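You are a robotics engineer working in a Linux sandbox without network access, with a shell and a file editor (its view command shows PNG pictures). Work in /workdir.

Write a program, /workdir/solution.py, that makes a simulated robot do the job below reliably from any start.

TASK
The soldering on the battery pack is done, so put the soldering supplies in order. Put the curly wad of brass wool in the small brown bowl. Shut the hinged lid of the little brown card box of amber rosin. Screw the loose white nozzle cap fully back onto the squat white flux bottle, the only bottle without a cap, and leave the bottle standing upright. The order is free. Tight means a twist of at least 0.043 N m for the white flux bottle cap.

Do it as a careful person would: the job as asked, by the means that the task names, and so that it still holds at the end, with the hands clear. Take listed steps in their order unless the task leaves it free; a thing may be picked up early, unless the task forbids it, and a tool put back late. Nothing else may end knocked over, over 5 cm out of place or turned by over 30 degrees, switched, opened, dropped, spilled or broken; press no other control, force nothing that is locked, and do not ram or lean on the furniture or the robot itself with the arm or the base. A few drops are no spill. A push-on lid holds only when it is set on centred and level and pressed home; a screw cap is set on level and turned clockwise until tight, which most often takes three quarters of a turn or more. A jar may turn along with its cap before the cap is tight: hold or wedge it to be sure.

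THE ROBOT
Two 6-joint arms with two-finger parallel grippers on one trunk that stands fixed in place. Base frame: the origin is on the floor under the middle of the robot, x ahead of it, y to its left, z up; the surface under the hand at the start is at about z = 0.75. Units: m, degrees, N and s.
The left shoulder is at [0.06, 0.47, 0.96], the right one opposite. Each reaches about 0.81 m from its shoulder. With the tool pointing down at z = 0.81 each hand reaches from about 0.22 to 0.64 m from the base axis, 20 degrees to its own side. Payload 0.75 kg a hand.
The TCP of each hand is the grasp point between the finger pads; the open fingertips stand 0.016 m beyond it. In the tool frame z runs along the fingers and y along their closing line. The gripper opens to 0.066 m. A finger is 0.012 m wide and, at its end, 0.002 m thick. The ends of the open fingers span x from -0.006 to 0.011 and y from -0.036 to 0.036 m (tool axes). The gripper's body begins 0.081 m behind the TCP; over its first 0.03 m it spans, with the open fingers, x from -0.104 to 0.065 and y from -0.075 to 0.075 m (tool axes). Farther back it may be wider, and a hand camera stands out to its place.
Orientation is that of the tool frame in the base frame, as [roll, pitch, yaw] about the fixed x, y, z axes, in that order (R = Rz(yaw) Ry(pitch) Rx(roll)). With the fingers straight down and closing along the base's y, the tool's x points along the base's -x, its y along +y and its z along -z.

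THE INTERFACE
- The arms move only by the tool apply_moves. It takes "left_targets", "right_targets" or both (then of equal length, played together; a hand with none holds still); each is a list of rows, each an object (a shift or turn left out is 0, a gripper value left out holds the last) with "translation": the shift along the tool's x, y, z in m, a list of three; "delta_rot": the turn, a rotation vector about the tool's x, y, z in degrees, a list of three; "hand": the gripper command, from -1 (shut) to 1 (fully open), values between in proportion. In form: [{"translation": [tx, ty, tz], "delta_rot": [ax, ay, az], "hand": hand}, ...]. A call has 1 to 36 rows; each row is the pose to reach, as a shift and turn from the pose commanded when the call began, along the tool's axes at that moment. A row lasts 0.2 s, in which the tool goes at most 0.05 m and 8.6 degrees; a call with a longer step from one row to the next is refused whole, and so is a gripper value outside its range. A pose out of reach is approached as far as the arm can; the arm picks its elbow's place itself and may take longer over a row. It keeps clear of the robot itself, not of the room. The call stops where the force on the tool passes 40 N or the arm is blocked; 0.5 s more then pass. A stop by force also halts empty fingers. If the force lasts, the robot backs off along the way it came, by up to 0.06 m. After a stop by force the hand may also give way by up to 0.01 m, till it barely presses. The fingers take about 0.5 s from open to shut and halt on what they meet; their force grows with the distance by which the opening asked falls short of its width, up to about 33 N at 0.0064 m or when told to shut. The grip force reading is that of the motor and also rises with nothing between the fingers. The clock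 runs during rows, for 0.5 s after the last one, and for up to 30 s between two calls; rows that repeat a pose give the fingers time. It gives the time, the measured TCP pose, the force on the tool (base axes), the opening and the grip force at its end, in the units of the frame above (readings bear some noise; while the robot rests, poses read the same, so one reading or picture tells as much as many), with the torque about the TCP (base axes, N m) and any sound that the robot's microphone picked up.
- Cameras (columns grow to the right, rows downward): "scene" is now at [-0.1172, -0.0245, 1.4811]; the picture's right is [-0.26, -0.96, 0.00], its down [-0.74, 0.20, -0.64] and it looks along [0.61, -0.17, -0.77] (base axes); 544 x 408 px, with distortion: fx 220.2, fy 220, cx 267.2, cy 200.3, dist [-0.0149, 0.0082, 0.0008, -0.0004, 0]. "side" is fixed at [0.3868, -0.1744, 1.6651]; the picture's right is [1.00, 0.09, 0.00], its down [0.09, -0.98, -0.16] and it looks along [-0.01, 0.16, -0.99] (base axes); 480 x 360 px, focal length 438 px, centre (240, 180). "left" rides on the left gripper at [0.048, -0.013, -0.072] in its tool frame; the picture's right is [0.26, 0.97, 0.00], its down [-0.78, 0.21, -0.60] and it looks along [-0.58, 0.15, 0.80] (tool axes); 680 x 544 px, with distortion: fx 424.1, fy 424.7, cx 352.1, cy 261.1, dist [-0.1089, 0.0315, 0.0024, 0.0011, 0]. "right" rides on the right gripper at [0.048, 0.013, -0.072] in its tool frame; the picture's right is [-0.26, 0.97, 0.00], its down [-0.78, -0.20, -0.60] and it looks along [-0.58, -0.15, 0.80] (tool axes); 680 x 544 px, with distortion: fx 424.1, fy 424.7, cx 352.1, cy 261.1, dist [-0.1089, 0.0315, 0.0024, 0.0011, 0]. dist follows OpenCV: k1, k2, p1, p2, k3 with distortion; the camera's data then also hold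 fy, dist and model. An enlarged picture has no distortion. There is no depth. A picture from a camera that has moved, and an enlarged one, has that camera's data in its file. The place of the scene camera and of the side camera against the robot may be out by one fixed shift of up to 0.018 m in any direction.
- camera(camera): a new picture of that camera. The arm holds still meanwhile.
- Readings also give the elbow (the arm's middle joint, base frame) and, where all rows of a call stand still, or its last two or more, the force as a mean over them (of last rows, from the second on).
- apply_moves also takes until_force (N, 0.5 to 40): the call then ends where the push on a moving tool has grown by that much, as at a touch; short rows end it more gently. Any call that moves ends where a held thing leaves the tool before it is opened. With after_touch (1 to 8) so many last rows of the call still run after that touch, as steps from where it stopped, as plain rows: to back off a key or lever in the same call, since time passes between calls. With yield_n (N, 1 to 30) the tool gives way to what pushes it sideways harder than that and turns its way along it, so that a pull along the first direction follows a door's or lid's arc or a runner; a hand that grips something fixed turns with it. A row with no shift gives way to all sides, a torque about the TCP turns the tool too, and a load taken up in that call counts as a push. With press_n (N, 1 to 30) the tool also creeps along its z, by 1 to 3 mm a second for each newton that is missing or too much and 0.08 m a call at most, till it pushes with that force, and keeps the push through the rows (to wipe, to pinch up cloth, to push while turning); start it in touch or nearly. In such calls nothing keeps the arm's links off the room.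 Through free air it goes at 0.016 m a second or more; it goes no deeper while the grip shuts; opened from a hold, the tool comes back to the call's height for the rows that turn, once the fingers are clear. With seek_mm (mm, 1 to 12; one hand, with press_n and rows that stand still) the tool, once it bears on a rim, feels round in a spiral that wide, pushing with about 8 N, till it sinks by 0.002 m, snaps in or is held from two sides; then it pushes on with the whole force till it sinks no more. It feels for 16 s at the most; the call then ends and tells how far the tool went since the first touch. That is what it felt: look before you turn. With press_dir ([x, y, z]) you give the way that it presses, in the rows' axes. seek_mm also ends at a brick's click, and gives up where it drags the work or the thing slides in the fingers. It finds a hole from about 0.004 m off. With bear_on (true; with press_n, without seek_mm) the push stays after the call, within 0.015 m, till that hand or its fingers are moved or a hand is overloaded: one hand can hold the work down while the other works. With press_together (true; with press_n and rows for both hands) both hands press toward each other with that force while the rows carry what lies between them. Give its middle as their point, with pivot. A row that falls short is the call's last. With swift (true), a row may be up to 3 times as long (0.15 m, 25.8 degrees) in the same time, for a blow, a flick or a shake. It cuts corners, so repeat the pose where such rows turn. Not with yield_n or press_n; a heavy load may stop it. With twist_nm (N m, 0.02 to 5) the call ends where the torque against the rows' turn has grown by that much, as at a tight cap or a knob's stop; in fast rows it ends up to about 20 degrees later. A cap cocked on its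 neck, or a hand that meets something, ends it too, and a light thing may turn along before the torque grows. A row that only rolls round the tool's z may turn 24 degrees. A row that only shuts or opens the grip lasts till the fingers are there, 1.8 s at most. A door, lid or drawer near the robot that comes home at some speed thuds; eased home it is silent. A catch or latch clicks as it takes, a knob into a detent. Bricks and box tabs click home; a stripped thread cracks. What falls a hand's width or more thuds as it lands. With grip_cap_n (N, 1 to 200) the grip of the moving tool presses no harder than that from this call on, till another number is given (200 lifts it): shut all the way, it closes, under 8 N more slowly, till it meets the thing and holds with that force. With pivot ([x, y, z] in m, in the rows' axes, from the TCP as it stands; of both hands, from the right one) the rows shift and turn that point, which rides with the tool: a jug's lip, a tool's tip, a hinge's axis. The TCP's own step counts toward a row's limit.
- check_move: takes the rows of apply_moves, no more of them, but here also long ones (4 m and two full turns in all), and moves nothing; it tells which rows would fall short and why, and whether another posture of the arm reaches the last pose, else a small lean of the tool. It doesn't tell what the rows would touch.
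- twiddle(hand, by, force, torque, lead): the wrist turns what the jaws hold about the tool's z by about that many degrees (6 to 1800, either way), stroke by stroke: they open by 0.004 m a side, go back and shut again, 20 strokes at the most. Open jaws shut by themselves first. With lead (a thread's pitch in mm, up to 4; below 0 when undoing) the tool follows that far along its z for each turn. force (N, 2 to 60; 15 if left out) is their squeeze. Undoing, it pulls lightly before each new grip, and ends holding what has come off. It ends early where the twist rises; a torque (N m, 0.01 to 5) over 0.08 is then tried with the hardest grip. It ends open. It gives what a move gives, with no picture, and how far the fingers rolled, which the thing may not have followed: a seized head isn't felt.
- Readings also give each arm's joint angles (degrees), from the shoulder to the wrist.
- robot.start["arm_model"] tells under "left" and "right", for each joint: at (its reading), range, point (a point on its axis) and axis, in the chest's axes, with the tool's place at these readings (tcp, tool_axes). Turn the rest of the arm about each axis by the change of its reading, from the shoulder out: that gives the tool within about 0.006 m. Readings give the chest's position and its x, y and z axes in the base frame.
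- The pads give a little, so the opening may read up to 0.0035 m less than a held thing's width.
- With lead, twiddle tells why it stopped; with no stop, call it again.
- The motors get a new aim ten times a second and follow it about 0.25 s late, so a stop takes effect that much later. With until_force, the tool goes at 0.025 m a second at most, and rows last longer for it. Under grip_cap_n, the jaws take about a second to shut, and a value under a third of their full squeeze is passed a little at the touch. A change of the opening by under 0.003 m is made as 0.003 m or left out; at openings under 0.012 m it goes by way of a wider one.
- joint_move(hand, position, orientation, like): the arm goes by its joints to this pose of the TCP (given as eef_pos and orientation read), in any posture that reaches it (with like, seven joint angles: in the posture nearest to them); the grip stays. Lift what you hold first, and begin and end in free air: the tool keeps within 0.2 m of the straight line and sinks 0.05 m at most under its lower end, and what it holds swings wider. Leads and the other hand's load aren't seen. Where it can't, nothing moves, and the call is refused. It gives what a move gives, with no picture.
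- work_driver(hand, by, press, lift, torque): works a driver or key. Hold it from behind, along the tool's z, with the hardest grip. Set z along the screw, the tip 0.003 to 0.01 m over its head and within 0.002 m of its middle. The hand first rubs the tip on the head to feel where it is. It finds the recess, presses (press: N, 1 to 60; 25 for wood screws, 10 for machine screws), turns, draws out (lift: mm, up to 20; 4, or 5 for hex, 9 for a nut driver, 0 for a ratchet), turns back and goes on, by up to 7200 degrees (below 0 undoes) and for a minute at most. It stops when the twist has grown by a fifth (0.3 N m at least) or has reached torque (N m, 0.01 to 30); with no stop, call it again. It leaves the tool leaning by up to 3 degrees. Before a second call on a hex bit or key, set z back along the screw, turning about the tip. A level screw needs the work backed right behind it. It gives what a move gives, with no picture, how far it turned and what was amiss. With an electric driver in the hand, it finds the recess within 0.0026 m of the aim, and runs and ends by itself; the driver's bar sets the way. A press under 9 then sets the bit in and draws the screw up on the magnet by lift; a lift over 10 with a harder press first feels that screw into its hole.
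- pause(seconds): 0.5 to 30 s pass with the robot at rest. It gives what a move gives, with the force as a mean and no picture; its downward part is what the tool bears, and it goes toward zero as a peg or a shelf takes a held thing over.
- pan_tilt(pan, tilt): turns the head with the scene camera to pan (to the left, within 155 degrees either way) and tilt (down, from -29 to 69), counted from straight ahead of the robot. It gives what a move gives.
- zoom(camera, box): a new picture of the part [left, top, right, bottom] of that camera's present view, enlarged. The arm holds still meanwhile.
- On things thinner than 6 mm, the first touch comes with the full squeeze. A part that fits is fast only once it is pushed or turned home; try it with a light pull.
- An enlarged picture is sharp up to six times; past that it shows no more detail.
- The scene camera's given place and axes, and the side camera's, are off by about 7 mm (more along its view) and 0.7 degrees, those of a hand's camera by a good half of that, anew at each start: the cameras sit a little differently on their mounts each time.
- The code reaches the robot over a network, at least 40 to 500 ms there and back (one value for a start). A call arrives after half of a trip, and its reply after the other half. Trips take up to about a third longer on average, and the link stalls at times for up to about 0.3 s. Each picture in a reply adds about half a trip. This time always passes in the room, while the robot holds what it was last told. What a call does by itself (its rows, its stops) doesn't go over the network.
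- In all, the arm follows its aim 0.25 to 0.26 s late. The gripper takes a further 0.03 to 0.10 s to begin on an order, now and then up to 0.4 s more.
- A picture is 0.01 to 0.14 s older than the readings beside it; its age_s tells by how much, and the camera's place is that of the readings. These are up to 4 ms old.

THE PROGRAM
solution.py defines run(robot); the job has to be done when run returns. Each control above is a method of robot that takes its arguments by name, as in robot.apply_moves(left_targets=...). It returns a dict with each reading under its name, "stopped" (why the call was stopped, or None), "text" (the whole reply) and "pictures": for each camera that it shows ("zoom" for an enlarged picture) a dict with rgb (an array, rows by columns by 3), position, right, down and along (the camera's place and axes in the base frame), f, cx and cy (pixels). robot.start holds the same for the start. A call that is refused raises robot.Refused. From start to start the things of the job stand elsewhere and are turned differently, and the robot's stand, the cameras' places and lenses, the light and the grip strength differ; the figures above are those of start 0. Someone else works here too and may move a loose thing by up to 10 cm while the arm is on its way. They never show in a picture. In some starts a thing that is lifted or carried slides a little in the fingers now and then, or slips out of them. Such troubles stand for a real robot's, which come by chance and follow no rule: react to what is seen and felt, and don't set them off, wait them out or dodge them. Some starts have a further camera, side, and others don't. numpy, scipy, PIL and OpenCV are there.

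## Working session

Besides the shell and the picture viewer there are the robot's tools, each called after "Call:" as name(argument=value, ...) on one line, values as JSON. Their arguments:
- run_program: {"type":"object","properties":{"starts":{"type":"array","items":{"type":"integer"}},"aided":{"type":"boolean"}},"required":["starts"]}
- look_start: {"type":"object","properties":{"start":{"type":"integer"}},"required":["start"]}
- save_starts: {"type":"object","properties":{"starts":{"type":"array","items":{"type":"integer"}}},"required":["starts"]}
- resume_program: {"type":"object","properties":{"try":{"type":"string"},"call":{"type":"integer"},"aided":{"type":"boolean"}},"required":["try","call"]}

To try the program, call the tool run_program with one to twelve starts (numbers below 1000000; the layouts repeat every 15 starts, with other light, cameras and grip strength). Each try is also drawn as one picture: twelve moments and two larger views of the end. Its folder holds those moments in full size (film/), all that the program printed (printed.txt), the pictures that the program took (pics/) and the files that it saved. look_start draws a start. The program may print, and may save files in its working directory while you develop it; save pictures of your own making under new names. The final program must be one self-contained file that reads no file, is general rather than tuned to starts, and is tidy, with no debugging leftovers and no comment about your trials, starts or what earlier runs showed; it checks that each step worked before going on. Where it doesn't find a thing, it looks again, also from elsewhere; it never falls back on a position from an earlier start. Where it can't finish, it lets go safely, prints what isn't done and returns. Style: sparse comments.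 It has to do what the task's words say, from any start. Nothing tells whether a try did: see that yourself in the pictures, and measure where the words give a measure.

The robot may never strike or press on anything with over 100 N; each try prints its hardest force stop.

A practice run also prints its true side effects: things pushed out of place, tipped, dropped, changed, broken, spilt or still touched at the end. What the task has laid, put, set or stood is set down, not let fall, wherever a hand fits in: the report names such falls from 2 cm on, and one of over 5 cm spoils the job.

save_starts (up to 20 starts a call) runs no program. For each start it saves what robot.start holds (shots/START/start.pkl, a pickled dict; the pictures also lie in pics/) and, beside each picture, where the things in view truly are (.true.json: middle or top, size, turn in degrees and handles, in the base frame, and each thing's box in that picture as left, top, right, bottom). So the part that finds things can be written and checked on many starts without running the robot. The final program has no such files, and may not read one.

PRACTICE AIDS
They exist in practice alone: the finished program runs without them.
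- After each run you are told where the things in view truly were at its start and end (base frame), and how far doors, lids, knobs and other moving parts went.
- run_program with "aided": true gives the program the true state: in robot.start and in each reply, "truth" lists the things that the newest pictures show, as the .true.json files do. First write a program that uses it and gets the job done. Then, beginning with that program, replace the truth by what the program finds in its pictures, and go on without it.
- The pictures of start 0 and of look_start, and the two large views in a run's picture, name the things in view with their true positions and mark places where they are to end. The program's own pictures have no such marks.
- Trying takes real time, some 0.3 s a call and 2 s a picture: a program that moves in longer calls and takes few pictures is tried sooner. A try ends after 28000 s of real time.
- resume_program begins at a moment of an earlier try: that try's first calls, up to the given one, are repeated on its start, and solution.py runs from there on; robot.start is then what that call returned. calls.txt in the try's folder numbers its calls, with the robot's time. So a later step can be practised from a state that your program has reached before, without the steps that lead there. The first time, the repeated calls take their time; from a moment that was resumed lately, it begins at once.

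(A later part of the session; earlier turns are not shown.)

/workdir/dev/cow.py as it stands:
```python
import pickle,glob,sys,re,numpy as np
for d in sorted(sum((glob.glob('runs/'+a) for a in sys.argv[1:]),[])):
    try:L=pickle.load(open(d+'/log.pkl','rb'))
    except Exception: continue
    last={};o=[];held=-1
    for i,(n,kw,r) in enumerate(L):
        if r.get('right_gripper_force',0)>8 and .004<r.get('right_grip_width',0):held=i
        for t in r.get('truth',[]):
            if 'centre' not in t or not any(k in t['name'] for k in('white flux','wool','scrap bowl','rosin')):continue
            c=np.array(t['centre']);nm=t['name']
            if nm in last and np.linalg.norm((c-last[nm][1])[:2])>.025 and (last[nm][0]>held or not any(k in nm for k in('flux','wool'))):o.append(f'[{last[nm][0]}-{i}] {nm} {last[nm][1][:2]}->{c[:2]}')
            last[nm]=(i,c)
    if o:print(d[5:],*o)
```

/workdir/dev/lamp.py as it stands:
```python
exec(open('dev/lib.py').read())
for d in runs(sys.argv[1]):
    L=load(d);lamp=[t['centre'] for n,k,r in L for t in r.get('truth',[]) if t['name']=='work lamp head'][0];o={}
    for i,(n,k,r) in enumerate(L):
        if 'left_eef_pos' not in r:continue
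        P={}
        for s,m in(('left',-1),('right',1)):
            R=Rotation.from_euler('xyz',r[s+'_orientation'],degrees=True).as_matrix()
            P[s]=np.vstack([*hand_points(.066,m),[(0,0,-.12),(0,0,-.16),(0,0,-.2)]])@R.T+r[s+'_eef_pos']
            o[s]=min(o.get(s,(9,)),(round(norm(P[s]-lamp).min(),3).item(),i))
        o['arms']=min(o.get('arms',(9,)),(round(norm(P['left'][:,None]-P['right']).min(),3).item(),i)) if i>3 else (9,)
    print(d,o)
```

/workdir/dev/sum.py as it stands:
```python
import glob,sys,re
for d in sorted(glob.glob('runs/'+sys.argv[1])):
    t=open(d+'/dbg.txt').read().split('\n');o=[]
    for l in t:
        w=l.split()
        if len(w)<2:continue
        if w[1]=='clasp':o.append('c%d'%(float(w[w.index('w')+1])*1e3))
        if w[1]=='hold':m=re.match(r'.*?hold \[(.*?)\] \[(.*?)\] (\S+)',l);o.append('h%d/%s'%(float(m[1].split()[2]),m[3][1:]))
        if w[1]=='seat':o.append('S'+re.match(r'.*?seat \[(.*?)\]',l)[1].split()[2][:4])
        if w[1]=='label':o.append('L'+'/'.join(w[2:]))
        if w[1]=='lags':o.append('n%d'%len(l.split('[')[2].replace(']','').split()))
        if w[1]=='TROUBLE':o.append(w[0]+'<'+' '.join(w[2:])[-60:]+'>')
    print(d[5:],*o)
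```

View /workdir/view/a.png

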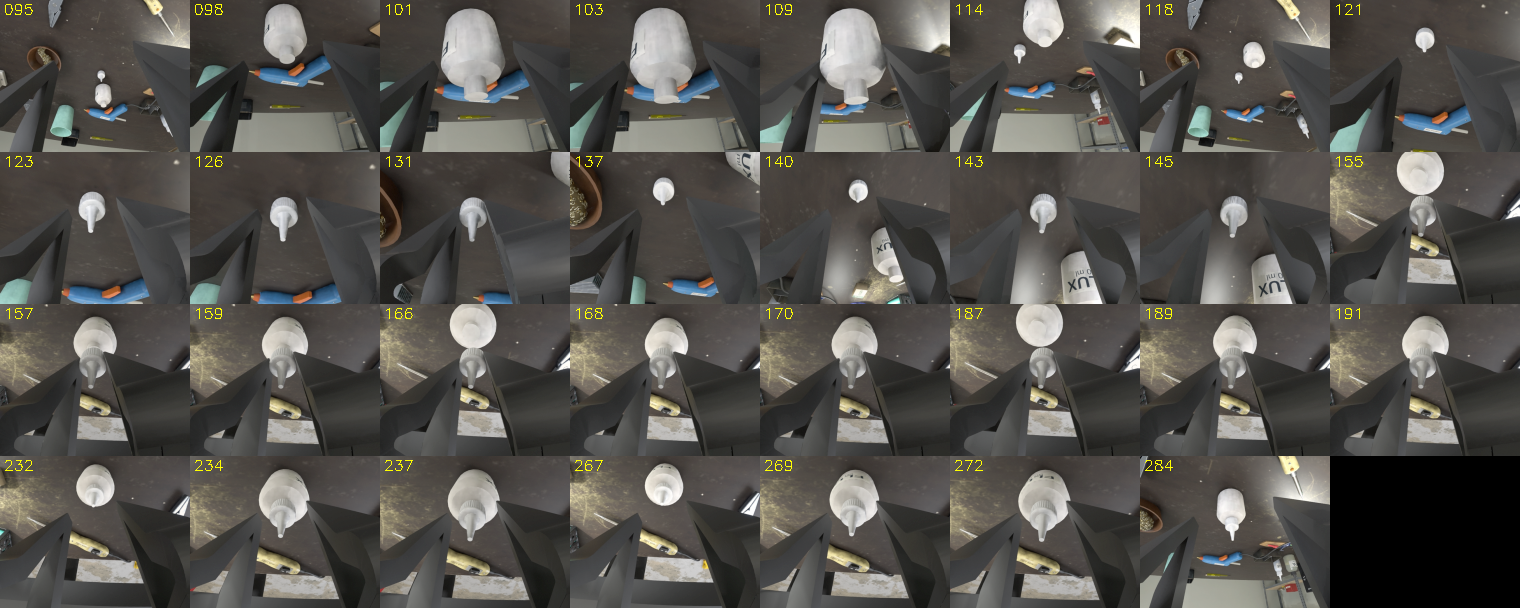

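View /workdir/view/b.png

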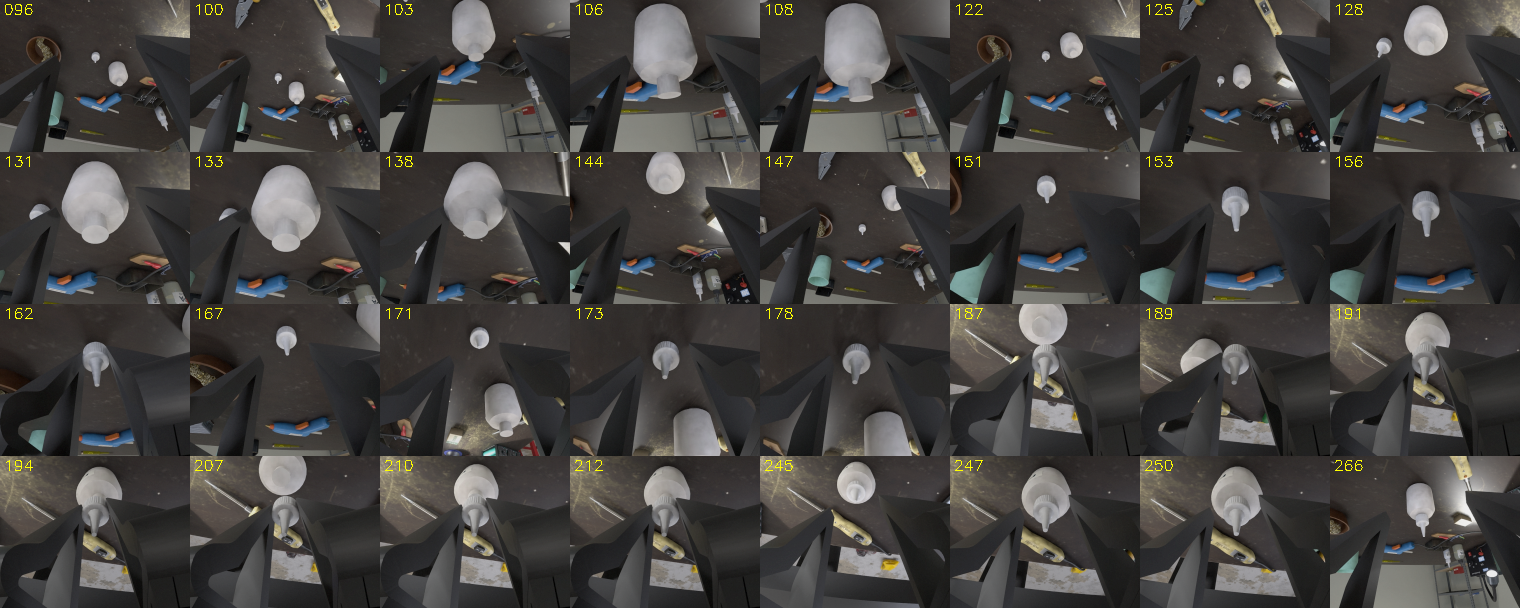

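Call:
run_program(starts=[161,163,174,175,177,179], aided=true)

```text
start 161: the program ran to its end; ended at 233 s after 123 calls; force stops 0; side effects: none; picture: runs/035_start161/film.png
truly, at the start (base frame, m): brass wool wad middle [0.502, -0.107, 0.758], turned -178.0 degrees; brown scrap bowl middle [0.549, -0.317, 0.764], turned -85.0 degrees; rosin box lid middle [0.519, 0.07, 0.779], turned to 110.0 degrees (shut 0.0, open 140.0); white flux bottle middle [0.574, -0.044, 0.785], turned -87.0 degrees; white balance wire middle [0.322, 0.115, 0.797]; red balance wire middle [0.331, 0.131, 0.798]; yellow balance wire middle [0.328, 0.14, 0.795]; red power lead middle [0.275, 0.112, 0.79]; bare battery pack middle [0.347, 0.124, 0.773], turned -106.0 degrees; grey power lead middle [0.409, 0.191, 0.779]; solder wire middle [0.463, 0.192, 0.78]; pink wire offcut middle [0.421, 0.2, 0.751]; tweezers leg middle [0.337, 0.237, 0.754], turned to -0.0 degrees (shut 0.0, open 5.0); iron switch middle [0.354, -0.115, 0.773], turned to -12.0 degrees (shut -12.0, open 12.0); steel tweezers middle [0.337, 0.251, 0.754], turned -69.0 degrees; solder spool middle [0.475, 0.19, 0.763], turned -90.0 degrees
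truly, at the end (base frame, m): brass wool wad middle [0.553, -0.312, 0.772], turned 147.0 degrees; brown scrap bowl middle [0.549, -0.317, 0.764], turned -86.0 degrees; rosin box lid middle [0.498, 0.069, 0.765], turned to -0.0 degrees (shut 0.0, open 140.0); white flux bottle middle [0.485, -0.17, 0.785], turned -107.0 degrees; yellow balance wire middle [0.328, 0.14, 0.795]; red balance wire middle [0.331, 0.131, 0.798]; work lamp head middle [0.562, 0.243, 0.919], turned to -0.0 degrees (shut -35.0, open 35.0); white balance wire middle [0.322, 0.115, 0.797]; red power lead middle [0.275, 0.112, 0.79]; tweezers leg middle [0.337, 0.237, 0.754], turned to -0.0 degrees (shut 0.0, open 5.0); steel tweezers middle [0.337, 0.251, 0.754], turned -69.0 degrees; grey power lead middle [0.409, 0.191, 0.779]; pliers handle middle [0.374, -0.273, 0.758], turned to 0.0 degrees (shut 0.0, open 32.0); combination pliers middle [0.402, -0.251, 0.758], turned -90.0 degrees; bare battery pack middle [0.347, 0.124, 0.773], turned -106.0 degrees; iron switch middle [0.354, -0.115, 0.773], turned to -12.0 degrees (shut -12.0, open 12.0)
truly, parts that move: rosin box lid turns from 0 (shut) to 140 (open) degrees: 110 at the start, -0 to 110 on the way, -0 at the end; tweezers leg turns from 0 (shut) to 5 (open) degrees: -0 at the start, -0 to -0 on the way, -0 at the end; iron switch turns from -12 (shut) to 12 (open) degrees: -12 at the start, -12 to -12 on the way, -12 at the end; pliers handle turns from 0 (shut) to 32 (open) degrees: 0 at the start, 0 to 0 on the way, 0 at the end; work lamp head turns from -35 (shut) to 35 (open) degrees: -0 at the start, -0 to -0 on the way, -0 at the end; glue gun trigger turns from 0 (shut) to 20 (open) degrees: -0 at the start, -0 to -0 on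 the way, -0 at the end

start 163: the program ran to its end; ended at 217 s after 123 calls; force stops 0; side effects: none; picture: runs/035_start163/film.png
truly, at the start (base frame, m): brass wool wad middle [0.479, -0.089, 0.758], turned 162.0 degrees; brown scrap bowl middle [0.569, -0.199, 0.764], turned -89.0 degrees; rosin box lid middle [0.469, 0.07, 0.779], turned to 110.0 degrees (shut 0.0, open 140.0); white flux bottle middle [0.567, -0.058, 0.785], turned 58.0 degrees; red balance wire middle [0.281, 0.131, 0.798]; white balance wire middle [0.272, 0.115, 0.797]; work lamp head middle [0.512, 0.244, 0.919], turned to -0.0 degrees (shut -35.0, open 35.0); yellow balance wire middle [0.278, 0.14, 0.795]; bare battery pack middle [0.297, 0.124, 0.773], turned -106.0 degrees; red power lead middle [0.225, 0.112, 0.79]; grey power lead middle [0.359, 0.191, 0.779]; solder wire middle [0.413, 0.192, 0.78]; combination pliers middle [0.352, -0.251, 0.758], turned -90.0 degrees; pliers handle middle [0.325, -0.273, 0.758], turned to 0.0 degrees (shut 0.0, open 32.0); solder spool middle [0.425, 0.19, 0.763], turned -90.0 degrees; pink wire offcut middle [0.371, 0.2, 0.751]
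truly, at the end (base frame, m): brass wool wad middle [0.578, -0.195, 0.772], turned 142.0 degrees; brown scrap bowl middle [0.569, -0.199, 0.764], turned -89.0 degrees; rosin box lid middle [0.448, 0.07, 0.765], turned to -0.0 degrees (shut 0.0, open 140.0); white flux bottle middle [0.448, -0.127, 0.785], turned 60.0 degrees; work lamp head middle [0.512, 0.244, 0.919], turned to -0.0 degrees (shut -35.0, open 35.0); red balance wire middle [0.281, 0.131, 0.798]; yellow balance wire middle [0.278, 0.14, 0.795]; white balance wire middle [0.272, 0.115, 0.797]; pliers handle middle [0.325, -0.273, 0.758], turned to 0.0 degrees (shut 0.0, open 32.0); grey power lead middle [0.359, 0.191, 0.779]; combination pliers middle [0.352, -0.251, 0.758], turned -90.0 degrees; tweezers leg middle [0.287, 0.237, 0.754], turned to -0.0 degrees (shut 0.0, open 5.0); steel tweezers middle [0.287, 0.251, 0.754], turned -69.0 degrees; red power lead middle [0.225, 0.112, 0.79]; solder wire middle [0.413, 0.192, 0.78]; iron switch middle [0.304, -0.115, 0.773], turned to -12.0 degrees (shut -12.0, open 12.0)
truly, parts that move: rosin box lid turns from 0 (shut) to 140 (open) degrees: 110 at the start, -0 to 110 on the way, -0 at the end; work lamp head turns from -35 (shut) to 35 (open) degrees: -0 at the start, -0 to -0 on the way, -0 at the end; pliers handle turns from 0 (shut) to 32 (open) degrees: 0 at the start, 0 to 0 on the way, 0 at the end; iron switch turns from -12 (shut) to 12 (open) degrees: -12 at the start, -12 to -12 on the way, -12 at the end; tweezers leg turns from 0 (shut) to 5 (open) degrees: -0 at the start, -0 to -0 on the way, -0 at the end; glue gun trigger turns from 0 (shut) to 20 (open) degrees: -0 at the start, -0 to -0 on the way, -0 at the end

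start 174: the program ran to its end; ended at 286 s after 163 calls; force stops 0; side effects: none; picture: runs/035_start174/film.png
truly, at the start (base frame, m): brass wool wad middle [0.493, -0.053, 0.758], turned -61.0 degrees; brown scrap bowl middle [0.613, -0.234, 0.764], turned -13.0 degrees; rosin box lid middle [0.519, 0.07, 0.779], turned to 110.0 degrees (shut 0.0, open 140.0); white flux bottle middle [0.576, -0.028, 0.785], turned -95.0 degrees; white balance wire middle [0.322, 0.115, 0.797]; red balance wire middle [0.331, 0.131, 0.798]; red power lead middle [0.275, 0.112, 0.79]; iron switch middle [0.354, -0.115, 0.773], turned to -12.0 degrees (shut -12.0, open 12.0); combination pliers middle [0.402, -0.251, 0.758], turned -90.0 degrees; yellow balance wire middle [0.328, 0.14, 0.795]; pliers handle middle [0.374, -0.273, 0.758], turned to 0.0 degrees (shut 0.0, open 32.0); soldering iron middle [0.378, -0.067, 0.76], turned -118.0 degrees; bare battery pack middle [0.347, 0.124, 0.773], turned -106.0 degrees; grey power lead middle [0.409, 0.191, 0.779]; tweezers leg middle [0.337, 0.237, 0.754], turned to -0.0 degrees (shut 0.0, open 5.0); steel tweezers middle [0.337, 0.251, 0.754], turned -69.0 degrees
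truly, at the end (base frame, m): brass wool wad middle [0.617, -0.231, 0.772], turned -81.0 degrees; brown scrap bowl middle [0.615, -0.233, 0.764], turned -13.0 degrees; rosin box lid middle [0.498, 0.07, 0.765], turned to -0.0 degrees (shut 0.0, open 140.0); white flux bottle middle [0.494, -0.188, 0.785], turned -83.0 degrees; yellow balance wire middle [0.328, 0.14, 0.795]; red balance wire middle [0.331, 0.131, 0.798]; white balance wire middle [0.322, 0.115, 0.797]; work lamp head middle [0.562, 0.243, 0.919], turned to -0.0 degrees (shut -35.0, open 35.0); red power lead middle [0.275, 0.112, 0.79]; tweezers leg middle [0.337, 0.237, 0.754], turned to -0.0 degrees (shut 0.0, open 5.0); steel tweezers middle [0.337, 0.251, 0.754], turned -69.0 degrees; grey power lead middle [0.409, 0.191, 0.779]; pliers handle middle [0.374, -0.273, 0.758], turned to 0.0 degrees (shut 0.0, open 32.0); combination pliers middle [0.402, -0.251, 0.758], turned -90.0 degrees; iron switch middle [0.344, -0.129, 0.773], turned to -12.0 degrees (shut -12.0, open 12.0); bare battery pack middle [0.347, 0.124, 0.773], turned -106.0 degrees
truly, parts that move: rosin box lid turns from 0 (shut) to 140 (open) degrees: 110 at the start, -0 to 110 on the way, -0 at the end; iron switch turns from -12 (shut) to 12 (open) degrees: -12 at the start, -12 to -12 on the way, -12 at the end; pliers handle turns from 0 (shut) to 32 (open) degrees: 0 at the start, 0 to 0 on the way, 0 at the end; tweezers leg turns from 0 (shut) to 5 (open) degrees: -0 at the start, -0 to -0 on the way, -0 at the end; work lamp head turns from -35 (shut) to 35 (open) degrees: -0 at the start, -0 to -0 on the way, -0 at the end; glue gun trigger turns from 0 (shut) to 20 (open) degrees: -0 at the start, -0 to -0 on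 the way, -0 at the end

start 175: the program ran to its end; ended at 282 s after 179 calls; force stops 0; side effects: none; picture: runs/035_start175/film.png
truly, at the start (base frame, m): brass wool wad middle [0.476, 0.005, 0.758], turned 93.0 degrees; brown scrap bowl middle [0.51, -0.202, 0.764], turned -75.0 degrees; rosin box lid middle [0.469, 0.12, 0.779], turned to 110.0 degrees (shut 0.0, open 140.0); white flux bottle middle [0.567, 0.015, 0.785], turned -143.0 degrees; work lamp head middle [0.512, 0.294, 0.919], turned to -0.0 degrees (shut -35.0, open 35.0); combination pliers middle [0.352, -0.201, 0.758], turned -90.0 degrees; pliers handle middle [0.325, -0.223, 0.758], turned to 0.0 degrees (shut 0.0, open 32.0); iron switch middle [0.304, -0.065, 0.773], turned to -12.0 degrees (shut -12.0, open 12.0); grey power lead middle [0.359, 0.241, 0.779]; soldering iron middle [0.328, -0.017, 0.76], turned -118.0 degrees; solder wire middle [0.413, 0.242, 0.78]; bare battery pack middle [0.297, 0.174, 0.773], turned -106.0 degrees; solder spool middle [0.425, 0.24, 0.763], turned -90.0 degrees; pink wire offcut middle [0.371, 0.25, 0.751]; white flux bottle cap middle [0.54, -0.065, 0.768], turned -90.0 degrees; battery case lid middle [0.402, 0.322, 0.765], turned 88.0 degrees
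truly, at the end (base frame, m): brass wool wad middle [0.512, -0.204, 0.77], turned 63.0 degrees; brown scrap bowl middle [0.513, -0.202, 0.764], turned -75.0 degrees; rosin box lid middle [0.447, 0.12, 0.765], turned to -0.0 degrees (shut 0.0, open 140.0); white flux bottle middle [0.398, -0.078, 0.785], turned 175.0 degrees; work lamp head middle [0.512, 0.294, 0.919], turned to -0.0 degrees (shut -35.0, open 35.0); grey power lead middle [0.359, 0.241, 0.779]; bare battery pack middle [0.297, 0.174, 0.773], turned -106.0 degrees; tweezers leg middle [0.287, 0.287, 0.754], turned to -0.0 degrees (shut 0.0, open 5.0); steel tweezers middle [0.287, 0.301, 0.754], turned -69.0 degrees; pliers handle middle [0.325, -0.223, 0.758], turned to 0.0 degrees (shut 0.0, open 32.0); combination pliers middle [0.352, -0.201, 0.758], turned -90.0 degrees; battery case lid middle [0.402, 0.322, 0.765], turned 88.0 degrees; solder spool middle [0.425, 0.24, 0.763], turned -90.0 degrees; glue gun cord middle [0.398, 0.352, 0.751]; iron switch middle [0.304, -0.065, 0.773], turned to -12.0 degrees (shut -12.0, open 12.0); direct socket middle [0.414, 0.482, 0.805], turned -88.0 degrees
truly, parts that move: rosin box lid turns from 0 (shut) to 140 (open) degrees: 110 at the start, -0 to 110 on the way, -0 at the end; work lamp head turns from -35 (shut) to 35 (open) degrees: -0 at the start, -0 to -0 on the way, -0 at the end; pliers handle turns from 0 (shut) to 32 (open) degrees: 0 at the start, 0 to 0 on the way, 0 at the end; iron switch turns from -12 (shut) to 12 (open) degrees: -12 at the start, -12 to -12 on the way, -12 at the end; tweezers leg turns from 0 (shut) to 5 (open) degrees: -0 at the start, -0 to -0 on the way, -0 at the end; glue gun trigger turns from 0 (shut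) to 20 (open) degrees: -0 at the start, -0 to -0 on the way, -0 at the end

start 177: the program ran to its end; ended at 142 s after 99 calls; force stops 0; side effects: none; picture: runs/035_start177/film.png
truly, at the start (base frame, m): brass wool wad middle [0.434, -0.117, 0.758], turned -90.0 degrees; brown scrap bowl middle [0.546, -0.28, 0.764], turned 163.0 degrees; rosin box lid middle [0.469, 0.02, 0.779], turned to 110.0 degrees (shut 0.0, open 140.0); white flux bottle middle [0.512, -0.072, 0.785], turned -4.0 degrees; red balance wire middle [0.281, 0.081, 0.798]; work lamp head middle [0.512, 0.193, 0.919], turned to -0.0 degrees (shut -35.0, open 35.0); white balance wire middle [0.272, 0.065, 0.797]; yellow balance wire middle [0.278, 0.09, 0.795]; iron switch middle [0.304, -0.165, 0.773], turned to -12.0 degrees (shut -12.0, open 12.0); grey power lead middle [0.359, 0.141, 0.779]; bare battery pack middle [0.297, 0.074, 0.773], turned -106.0 degrees; soldering iron middle [0.328, -0.117, 0.76], turned -118.0 degrees; red power lead middle [0.225, 0.062, 0.79]; solder wire middle [0.413, 0.142, 0.78]; combination pliers middle [0.352, -0.301, 0.758], turned -90.0 degrees; pliers handle middle [0.324, -0.323, 0.758], turned to 0.0 degrees (shut 0.0, open 32.0)
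truly, at the end (base frame, m): brass wool wad middle [0.55, -0.278, 0.772], turned -114.0 degrees; brown scrap bowl middle [0.548, -0.28, 0.764], turned 164.0 degrees; rosin box lid middle [0.447, 0.019, 0.765], turned to -0.0 degrees (shut 0.0, open 140.0); white flux bottle middle [0.451, -0.126, 0.785], turned -4.0 degrees; work lamp head middle [0.512, 0.193, 0.919], turned to -0.0 degrees (shut -35.0, open 35.0); iron switch middle [0.304, -0.165, 0.773], turned to -12.0 degrees (shut -12.0, open 12.0); combination pliers middle [0.352, -0.301, 0.758], turned -90.0 degrees; test bulb middle [0.471, 0.454, 0.876], turned -88.0 degrees; pliers handle middle [0.324, -0.323, 0.758], turned to 0.0 degrees (shut 0.0, open 32.0); direct socket middle [0.414, 0.382, 0.805], turned -88.0 degrees; grey spare knob middle [0.366, 0.39, 0.785], turned to -0.0 degrees (shut -135.0, open 135.0); yellow balance wire middle [0.278, 0.09, 0.795]; red balance wire middle [0.281, 0.081, 0.798]; steel tweezers middle [0.287, 0.201, 0.754], turned -69.0 degrees; tweezers leg middle [0.287, 0.187, 0.754], turned to -0.0 degrees (shut 0.0, open 5.0); grey power lead middle [0.359, 0.141, 0.779]
truly, parts that move: rosin box lid turns from 0 (shut) to 140 (open) degrees: 110 at the start, -0 to 110 on the way, -0 at the end; work lamp head turns from -35 (shut) to 35 (open) degrees: -0 at the start, -0 to -0 on the way, -0 at the end; iron switch turns from -12 (shut) to 12 (open) degrees: -12 at the start, -12 to -12 on the way, -12 at the end; pliers handle turns from 0 (shut) to 32 (open) degrees: 0 at the start, 0 to 0 on the way, 0 at the end; tweezers leg turns from 0 (shut) to 5 (open) degrees: -0 at the start, -0 to -0 on the way, -0 at the end; glue gun trigger turns from 0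 (shut) to 20 (open) degrees: -0 at the start, -0 to -0 on the way, -0 at the end; grey spare knob turns from -135 (shut) to 135 (open) degrees: -0 at the start, -0 to -0 on the way, -0 at the end

start 179: the program ran to its end; ended at 192 s after 119 calls; force stops 0; side effects: none; picture: runs/035_start179/film.png
truly, at the start (base frame, m): brass wool wad middle [0.51, -0.103, 0.758], turned 13.0 degrees; brown scrap bowl middle [0.549, -0.26, 0.764], turned -4.0 degrees; rosin box lid middle [0.519, 0.07, 0.779], turned to 110.0 degrees (shut 0.0, open 140.0); white flux bottle middle [0.603, -0.043, 0.785], turned 107.0 degrees; red balance wire middle [0.331, 0.131, 0.798]; white balance wire middle [0.322, 0.115, 0.797]; yellow balance wire middle [0.328, 0.14, 0.795]; red power lead middle [0.275, 0.112, 0.79]; bare battery pack middle [0.347, 0.124, 0.773], turned -106.0 degrees; grey power lead middle [0.409, 0.191, 0.779]; work lamp head middle [0.562, 0.243, 0.919], turned to -0.0 degrees (shut -35.0, open 35.0); solder wire middle [0.463, 0.192, 0.78]; tweezers leg middle [0.337, 0.237, 0.754], turned to -0.0 degrees (shut 0.0, open 5.0); steel tweezers middle [0.337, 0.251, 0.754], turned -69.0 degrees; pink wire offcut middle [0.421, 0.2, 0.751]; solder spool middle [0.475, 0.19, 0.763], turned -90.0 degrees
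truly, at the end (base frame, m): brass wool wad middle [0.547, -0.26, 0.773], turned 6.0 degrees; brown scrap bowl middle [0.549, -0.259, 0.764], turned -4.0 degrees; rosin box lid middle [0.498, 0.07, 0.765], turned to -0.0 degrees (shut 0.0, open 140.0); white flux bottle middle [0.47, -0.147, 0.785], turned 63.0 degrees; yellow balance wire middle [0.328, 0.14, 0.795]; red balance wire middle [0.331, 0.131, 0.798]; white balance wire middle [0.322, 0.115, 0.797]; work lamp head middle [0.562, 0.243, 0.919], turned to -0.0 degrees (shut -35.0, open 35.0); red power lead middle [0.275, 0.112, 0.79]; pliers handle middle [0.374, -0.273, 0.758], turned to 0.0 degrees (shut 0.0, open 32.0); tweezers leg middle [0.337, 0.237, 0.754], turned to -0.0 degrees (shut 0.0, open 5.0); combination pliers middle [0.402, -0.251, 0.758], turned -90.0 degrees; steel tweezers middle [0.337, 0.251, 0.754], turned -69.0 degrees; grey power lead middle [0.409, 0.191, 0.779]; iron switch middle [0.354, -0.115, 0.773], turned to -12.0 degrees (shut -12.0, open 12.0); bare battery pack middle [0.347, 0.124, 0.773], turned -106.0 degrees
truly, parts that move: rosin box lid turns from 0 (shut) to 140 (open) degrees: 110 at the start, -0 to 110 on the way, -0 at the end; work lamp head turns from -35 (shut) to 35 (open) degrees: -0 at the start, -0 to -0 on the way, -0 at the end; tweezers leg turns from 0 (shut) to 5 (open) degrees: -0 at the start, -0 to -0 on the way, -0 at the end; iron switch turns from -12 (shut) to 12 (open) degrees: -12 at the start, -12 to -12 on the way, -12 at the end; pliers handle turns from 0 (shut) to 32 (open) degrees: 0 at the start, 0 to 0 on the way, 0 at the end; glue gun trigger turns from 0 (shut) to 20 (open) degrees: -0 at the start, -0 to -0 on the way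, -0 at the end
```

```bash
cd /workdir; python3 dev/sum.py '035*'; python3 dev/lamp.py '035*'; grep -h "mount left" runs/035*/dbg.txt | cut -c1-100; for d in runs/035*; do grep -m1 settled $d/dbg.txt; done; python3 dev/cow.py '035*'
```

```text
035_start161 c21 L0.83/2.76 c48 h36/.64
035_start163 c22 L0.86/2.73 c48 h45/.86
035_start174 c21 L1./2.63 c48 h34/.62 c48 h46/.88
035_start175 c22 L0.83/2.98 c47 h43/.81 c47 h44/.92
035_start177 c22 L0.88/2.85 c47 h42/.92
035_start179 c22 L0.77/2.94 c47 h40/.86
035_start161 {'left': (0.092, 96), 'right': (0.263, 107), 'arms': (0.227, 71)}
035_start163 {'left': (0.076, 94), 'right': (0.25, 106), 'arms': (0.177, 70)}
035_start174 {'left': (0.088, 98), 'right': (0.195, 154), 'arms': (0.175, 140)}
035_start175 {'left': (0.087, 123), 'right': (0.22, 165), 'arms': (0.19, 136)}
035_start177 {'left': (0.204, 0), 'right': (0.153, 66), 'arms': (0.284, 63)}
035_start179 {'left': (0.085, 90), 'right': (0.247, 109), 'arms': (0.208, 55)}
[69] mount left 1. [-1.36 -3.21  7.86] [0.75 0.12 0.41]
[68] mount left 0.99 [ 0.61  2.25 -0.18] [0.35 0.34 0.04]
[73] mount left 0.99 [ 2.49  0.64 -3.19] [ 0.04 -0.19  0.24]
[97] mount left 1. [ 8.21  4.31 -4.42] [ 0.12 -0.01  0.97]
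[65] mount left 1. [ 5.96 -3.16  1.76] [ 0.12 -0.48  0.24]
[32] settled [-0.5  -1.24 -1.  ] 50.88 [[0.502, -0.107, 0.758], -178.0, 0]
[31] settled [0.47 0.83 0.75] 44.33 [[0.479, -0.089, 0.758], 162.0, 0]
[36] settled [0.23 0.21 0.69] 38.26 [[0.493, -0.053, 0.758], -61.0, 0]
[42] settled [-0.06 -0.5   0.17] 39.87 [[0.476, 0.005, 0.758], 93.0, 0]
[31] settled [0.58 0.32 1.07] 40.17 [[0.434, -0.117, 0.758], -90.0, 0]
[31] settled [-1.01 -1.25 -0.38] 42.01 [[0.51, -0.103, 0.758], 13.0, 0]
035_start161 [75-76] white flux bottle [ 0.582 -0.046]->[ 0.634 -0.057]
035_start163 [78-79] white flux bottle [ 0.561 -0.06 ]->[ 0.514 -0.076]
035_start174 [124-125] white flux bottle [ 0.575 -0.025]->[0.36  0.016]
035_start175 [144-145] white flux bottle [0.566 0.016]->[0.435 0.001]
```

```bash
cd /workdir && cat dev/final.py && cat dev/build.sh && wc -l src/*.py && grep -n "def pinch" -A60 src/d_job.py
```

```text
import glob,re
s=''.join(open(f).read() for f in sorted(glob.glob('src/*.py')))
s=''.join(l for l in s.splitlines(True) if not re.match(r'\s*(dbg|st|ss|save)\(',l))
s=re.sub(r'\n{4,}','\n\n\n',s)
assert not re.search(r'\b(dbg|st|ss|save|T)\(',s)
open('solution.py','w').write(s);compile(s,'solution.py','exec');print(len(s.splitlines()),'lines; longest',max(map(len,s.splitlines())))
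#!/bin/bash
# usage: build.sh parts...   (dev build with logger)
cat "$@" dev/logger.py > solution.py && python3 -m py_compile solution.py
  238 src/a_core.py
  260 src/b_arm.py
  164 src/c_find.py
  674 src/d_job.py
 1336 total
421:    def pinch(self, R):
422-        """Where a tool of this orientation straddles the wool's middle, and the opening that it needs."""
423-        across = unit(level(R[:, 1]))
424-        along = np.cross(Z, across)
425-        s, t = self.curls @ along, self.curls @ across
426-        strip = t[abs(s - s.mean()) < 0.006]
427-        middle = self.at["wool"] + s.mean() * along + (strip.min() + strip.max()) / 2 * across
428-        width = np.ptp(strip) + 0.013
429-        tips = np.array([(x, y, TIP) for x in (-0.002, 0.008) for y in (-width / 2, width / 2)])
430-        return level(middle - R @ (0.003, 0, 0.012), middle[2] + MM - (tips @ R[2]).min()), width
431-
432-    def take_wool(self):
433-        arm, rolls = self.arm, (0, 25, -25, 50, -50, 155, -155, 180)
434-        for _ in range(6):
435-            options = []
436-            for tilt, swing, roll in product(range(0, 50, 6), range(-75, 76, 15), rolls):
437-                R = arm.facing(self.at["wool"], tilt, swing, roll)
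438-                g, width = self.pinch(R)
439-                cost = 100 * width + 5 * abs(R[2, 1]) + tilt / 60 + self.stretch(self.at["bowl"], tilt)
440-                options.append((cost, [self.viewing(self.at["wool"], R, 0.19), (g - 0.04 * R[:, 2], R), (g, R)]))
441-            above, R = self.best(options, GRIP["wool"][2], ["wool"] + ["bowl"] * self.over_bowl(self.at["wool"]))[0]
442-            self.travel(above, R, JAW)
443-            if self.shifted("wool", arm.look()) > 0.015:
444-                continue
445-            g, width = self.pinch(R)
446-            self.go((g - 0.04 * R[:, 2], R), (g + 0.004 * Z, R), step=0.008, width=max(width, 0.035))
447-            arm.settle(g, R, MM, 2)
448-            dbg('settled', (arm.pose()[0] - g) / MM, width / MM, arm.look() and T('wool'))
449-            if self.clasp("wool", 14, 0.0085):
450-                return
451-        raise Trouble("the wool could not be gripped")
452-
453-    def wool_in_bowl(self):
454-        for slant in (0, 25):
455-            view = self.watch(self.at["bowl"], 0.24, slant)
456-            if self.sight("bowl", view, 0.12) and self.sight("wool", view, 0.04, self.at["bowl"]):
457-                off = norm((self.curls + self.at["wool"] - self.at["bowl"])[:, :2])
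458-                dbg('in bowl', (self.at["wool"] - self.at["bowl"]) / MM, off.max() / MM, T('wool'))
459-                return (off < 0.046).mean() > 0.95
460-        return False
461-
462-    def stow_wool(self):
463-        arm = self.arm
464-        self.survey("bowl", "wool")
465-        if self.over_bowl(self.at["wool"]) and self.wool_in_bowl():
466-            return
467-        self.take_wool()
468-        for _ in range(5):
469-            self.carry_high(self.at["bowl"] + 0.045 * Z)
470-            R = arm.pose()[1]
471-            if self.shifted("bowl", arm.look()) < 0.015:
472-                self.go(self.holding_at(self.at["bowl"] + 0.033 * Z, R), step=0.006)
473-                if self.shifted("bowl", arm.look()) < 0.005:
474-                    break
475-        else:
476-            raise Trouble("the bowl does not stay put")
477-        arm.settle(*self.holding_at(self.at["bowl"] + 0.03 * Z, R), 2 * MM, 3)
478-        self.go(self.holding_at(self.at["bowl"] + 0.01 * Z, R), step=0.004)
479-        st(arm, 'wool down'); dbg(arm.look() and T('wool'), T('bowl'))
480-        self.release(arm.width + 0.016)
481-        self.withdraw(0.05)
```

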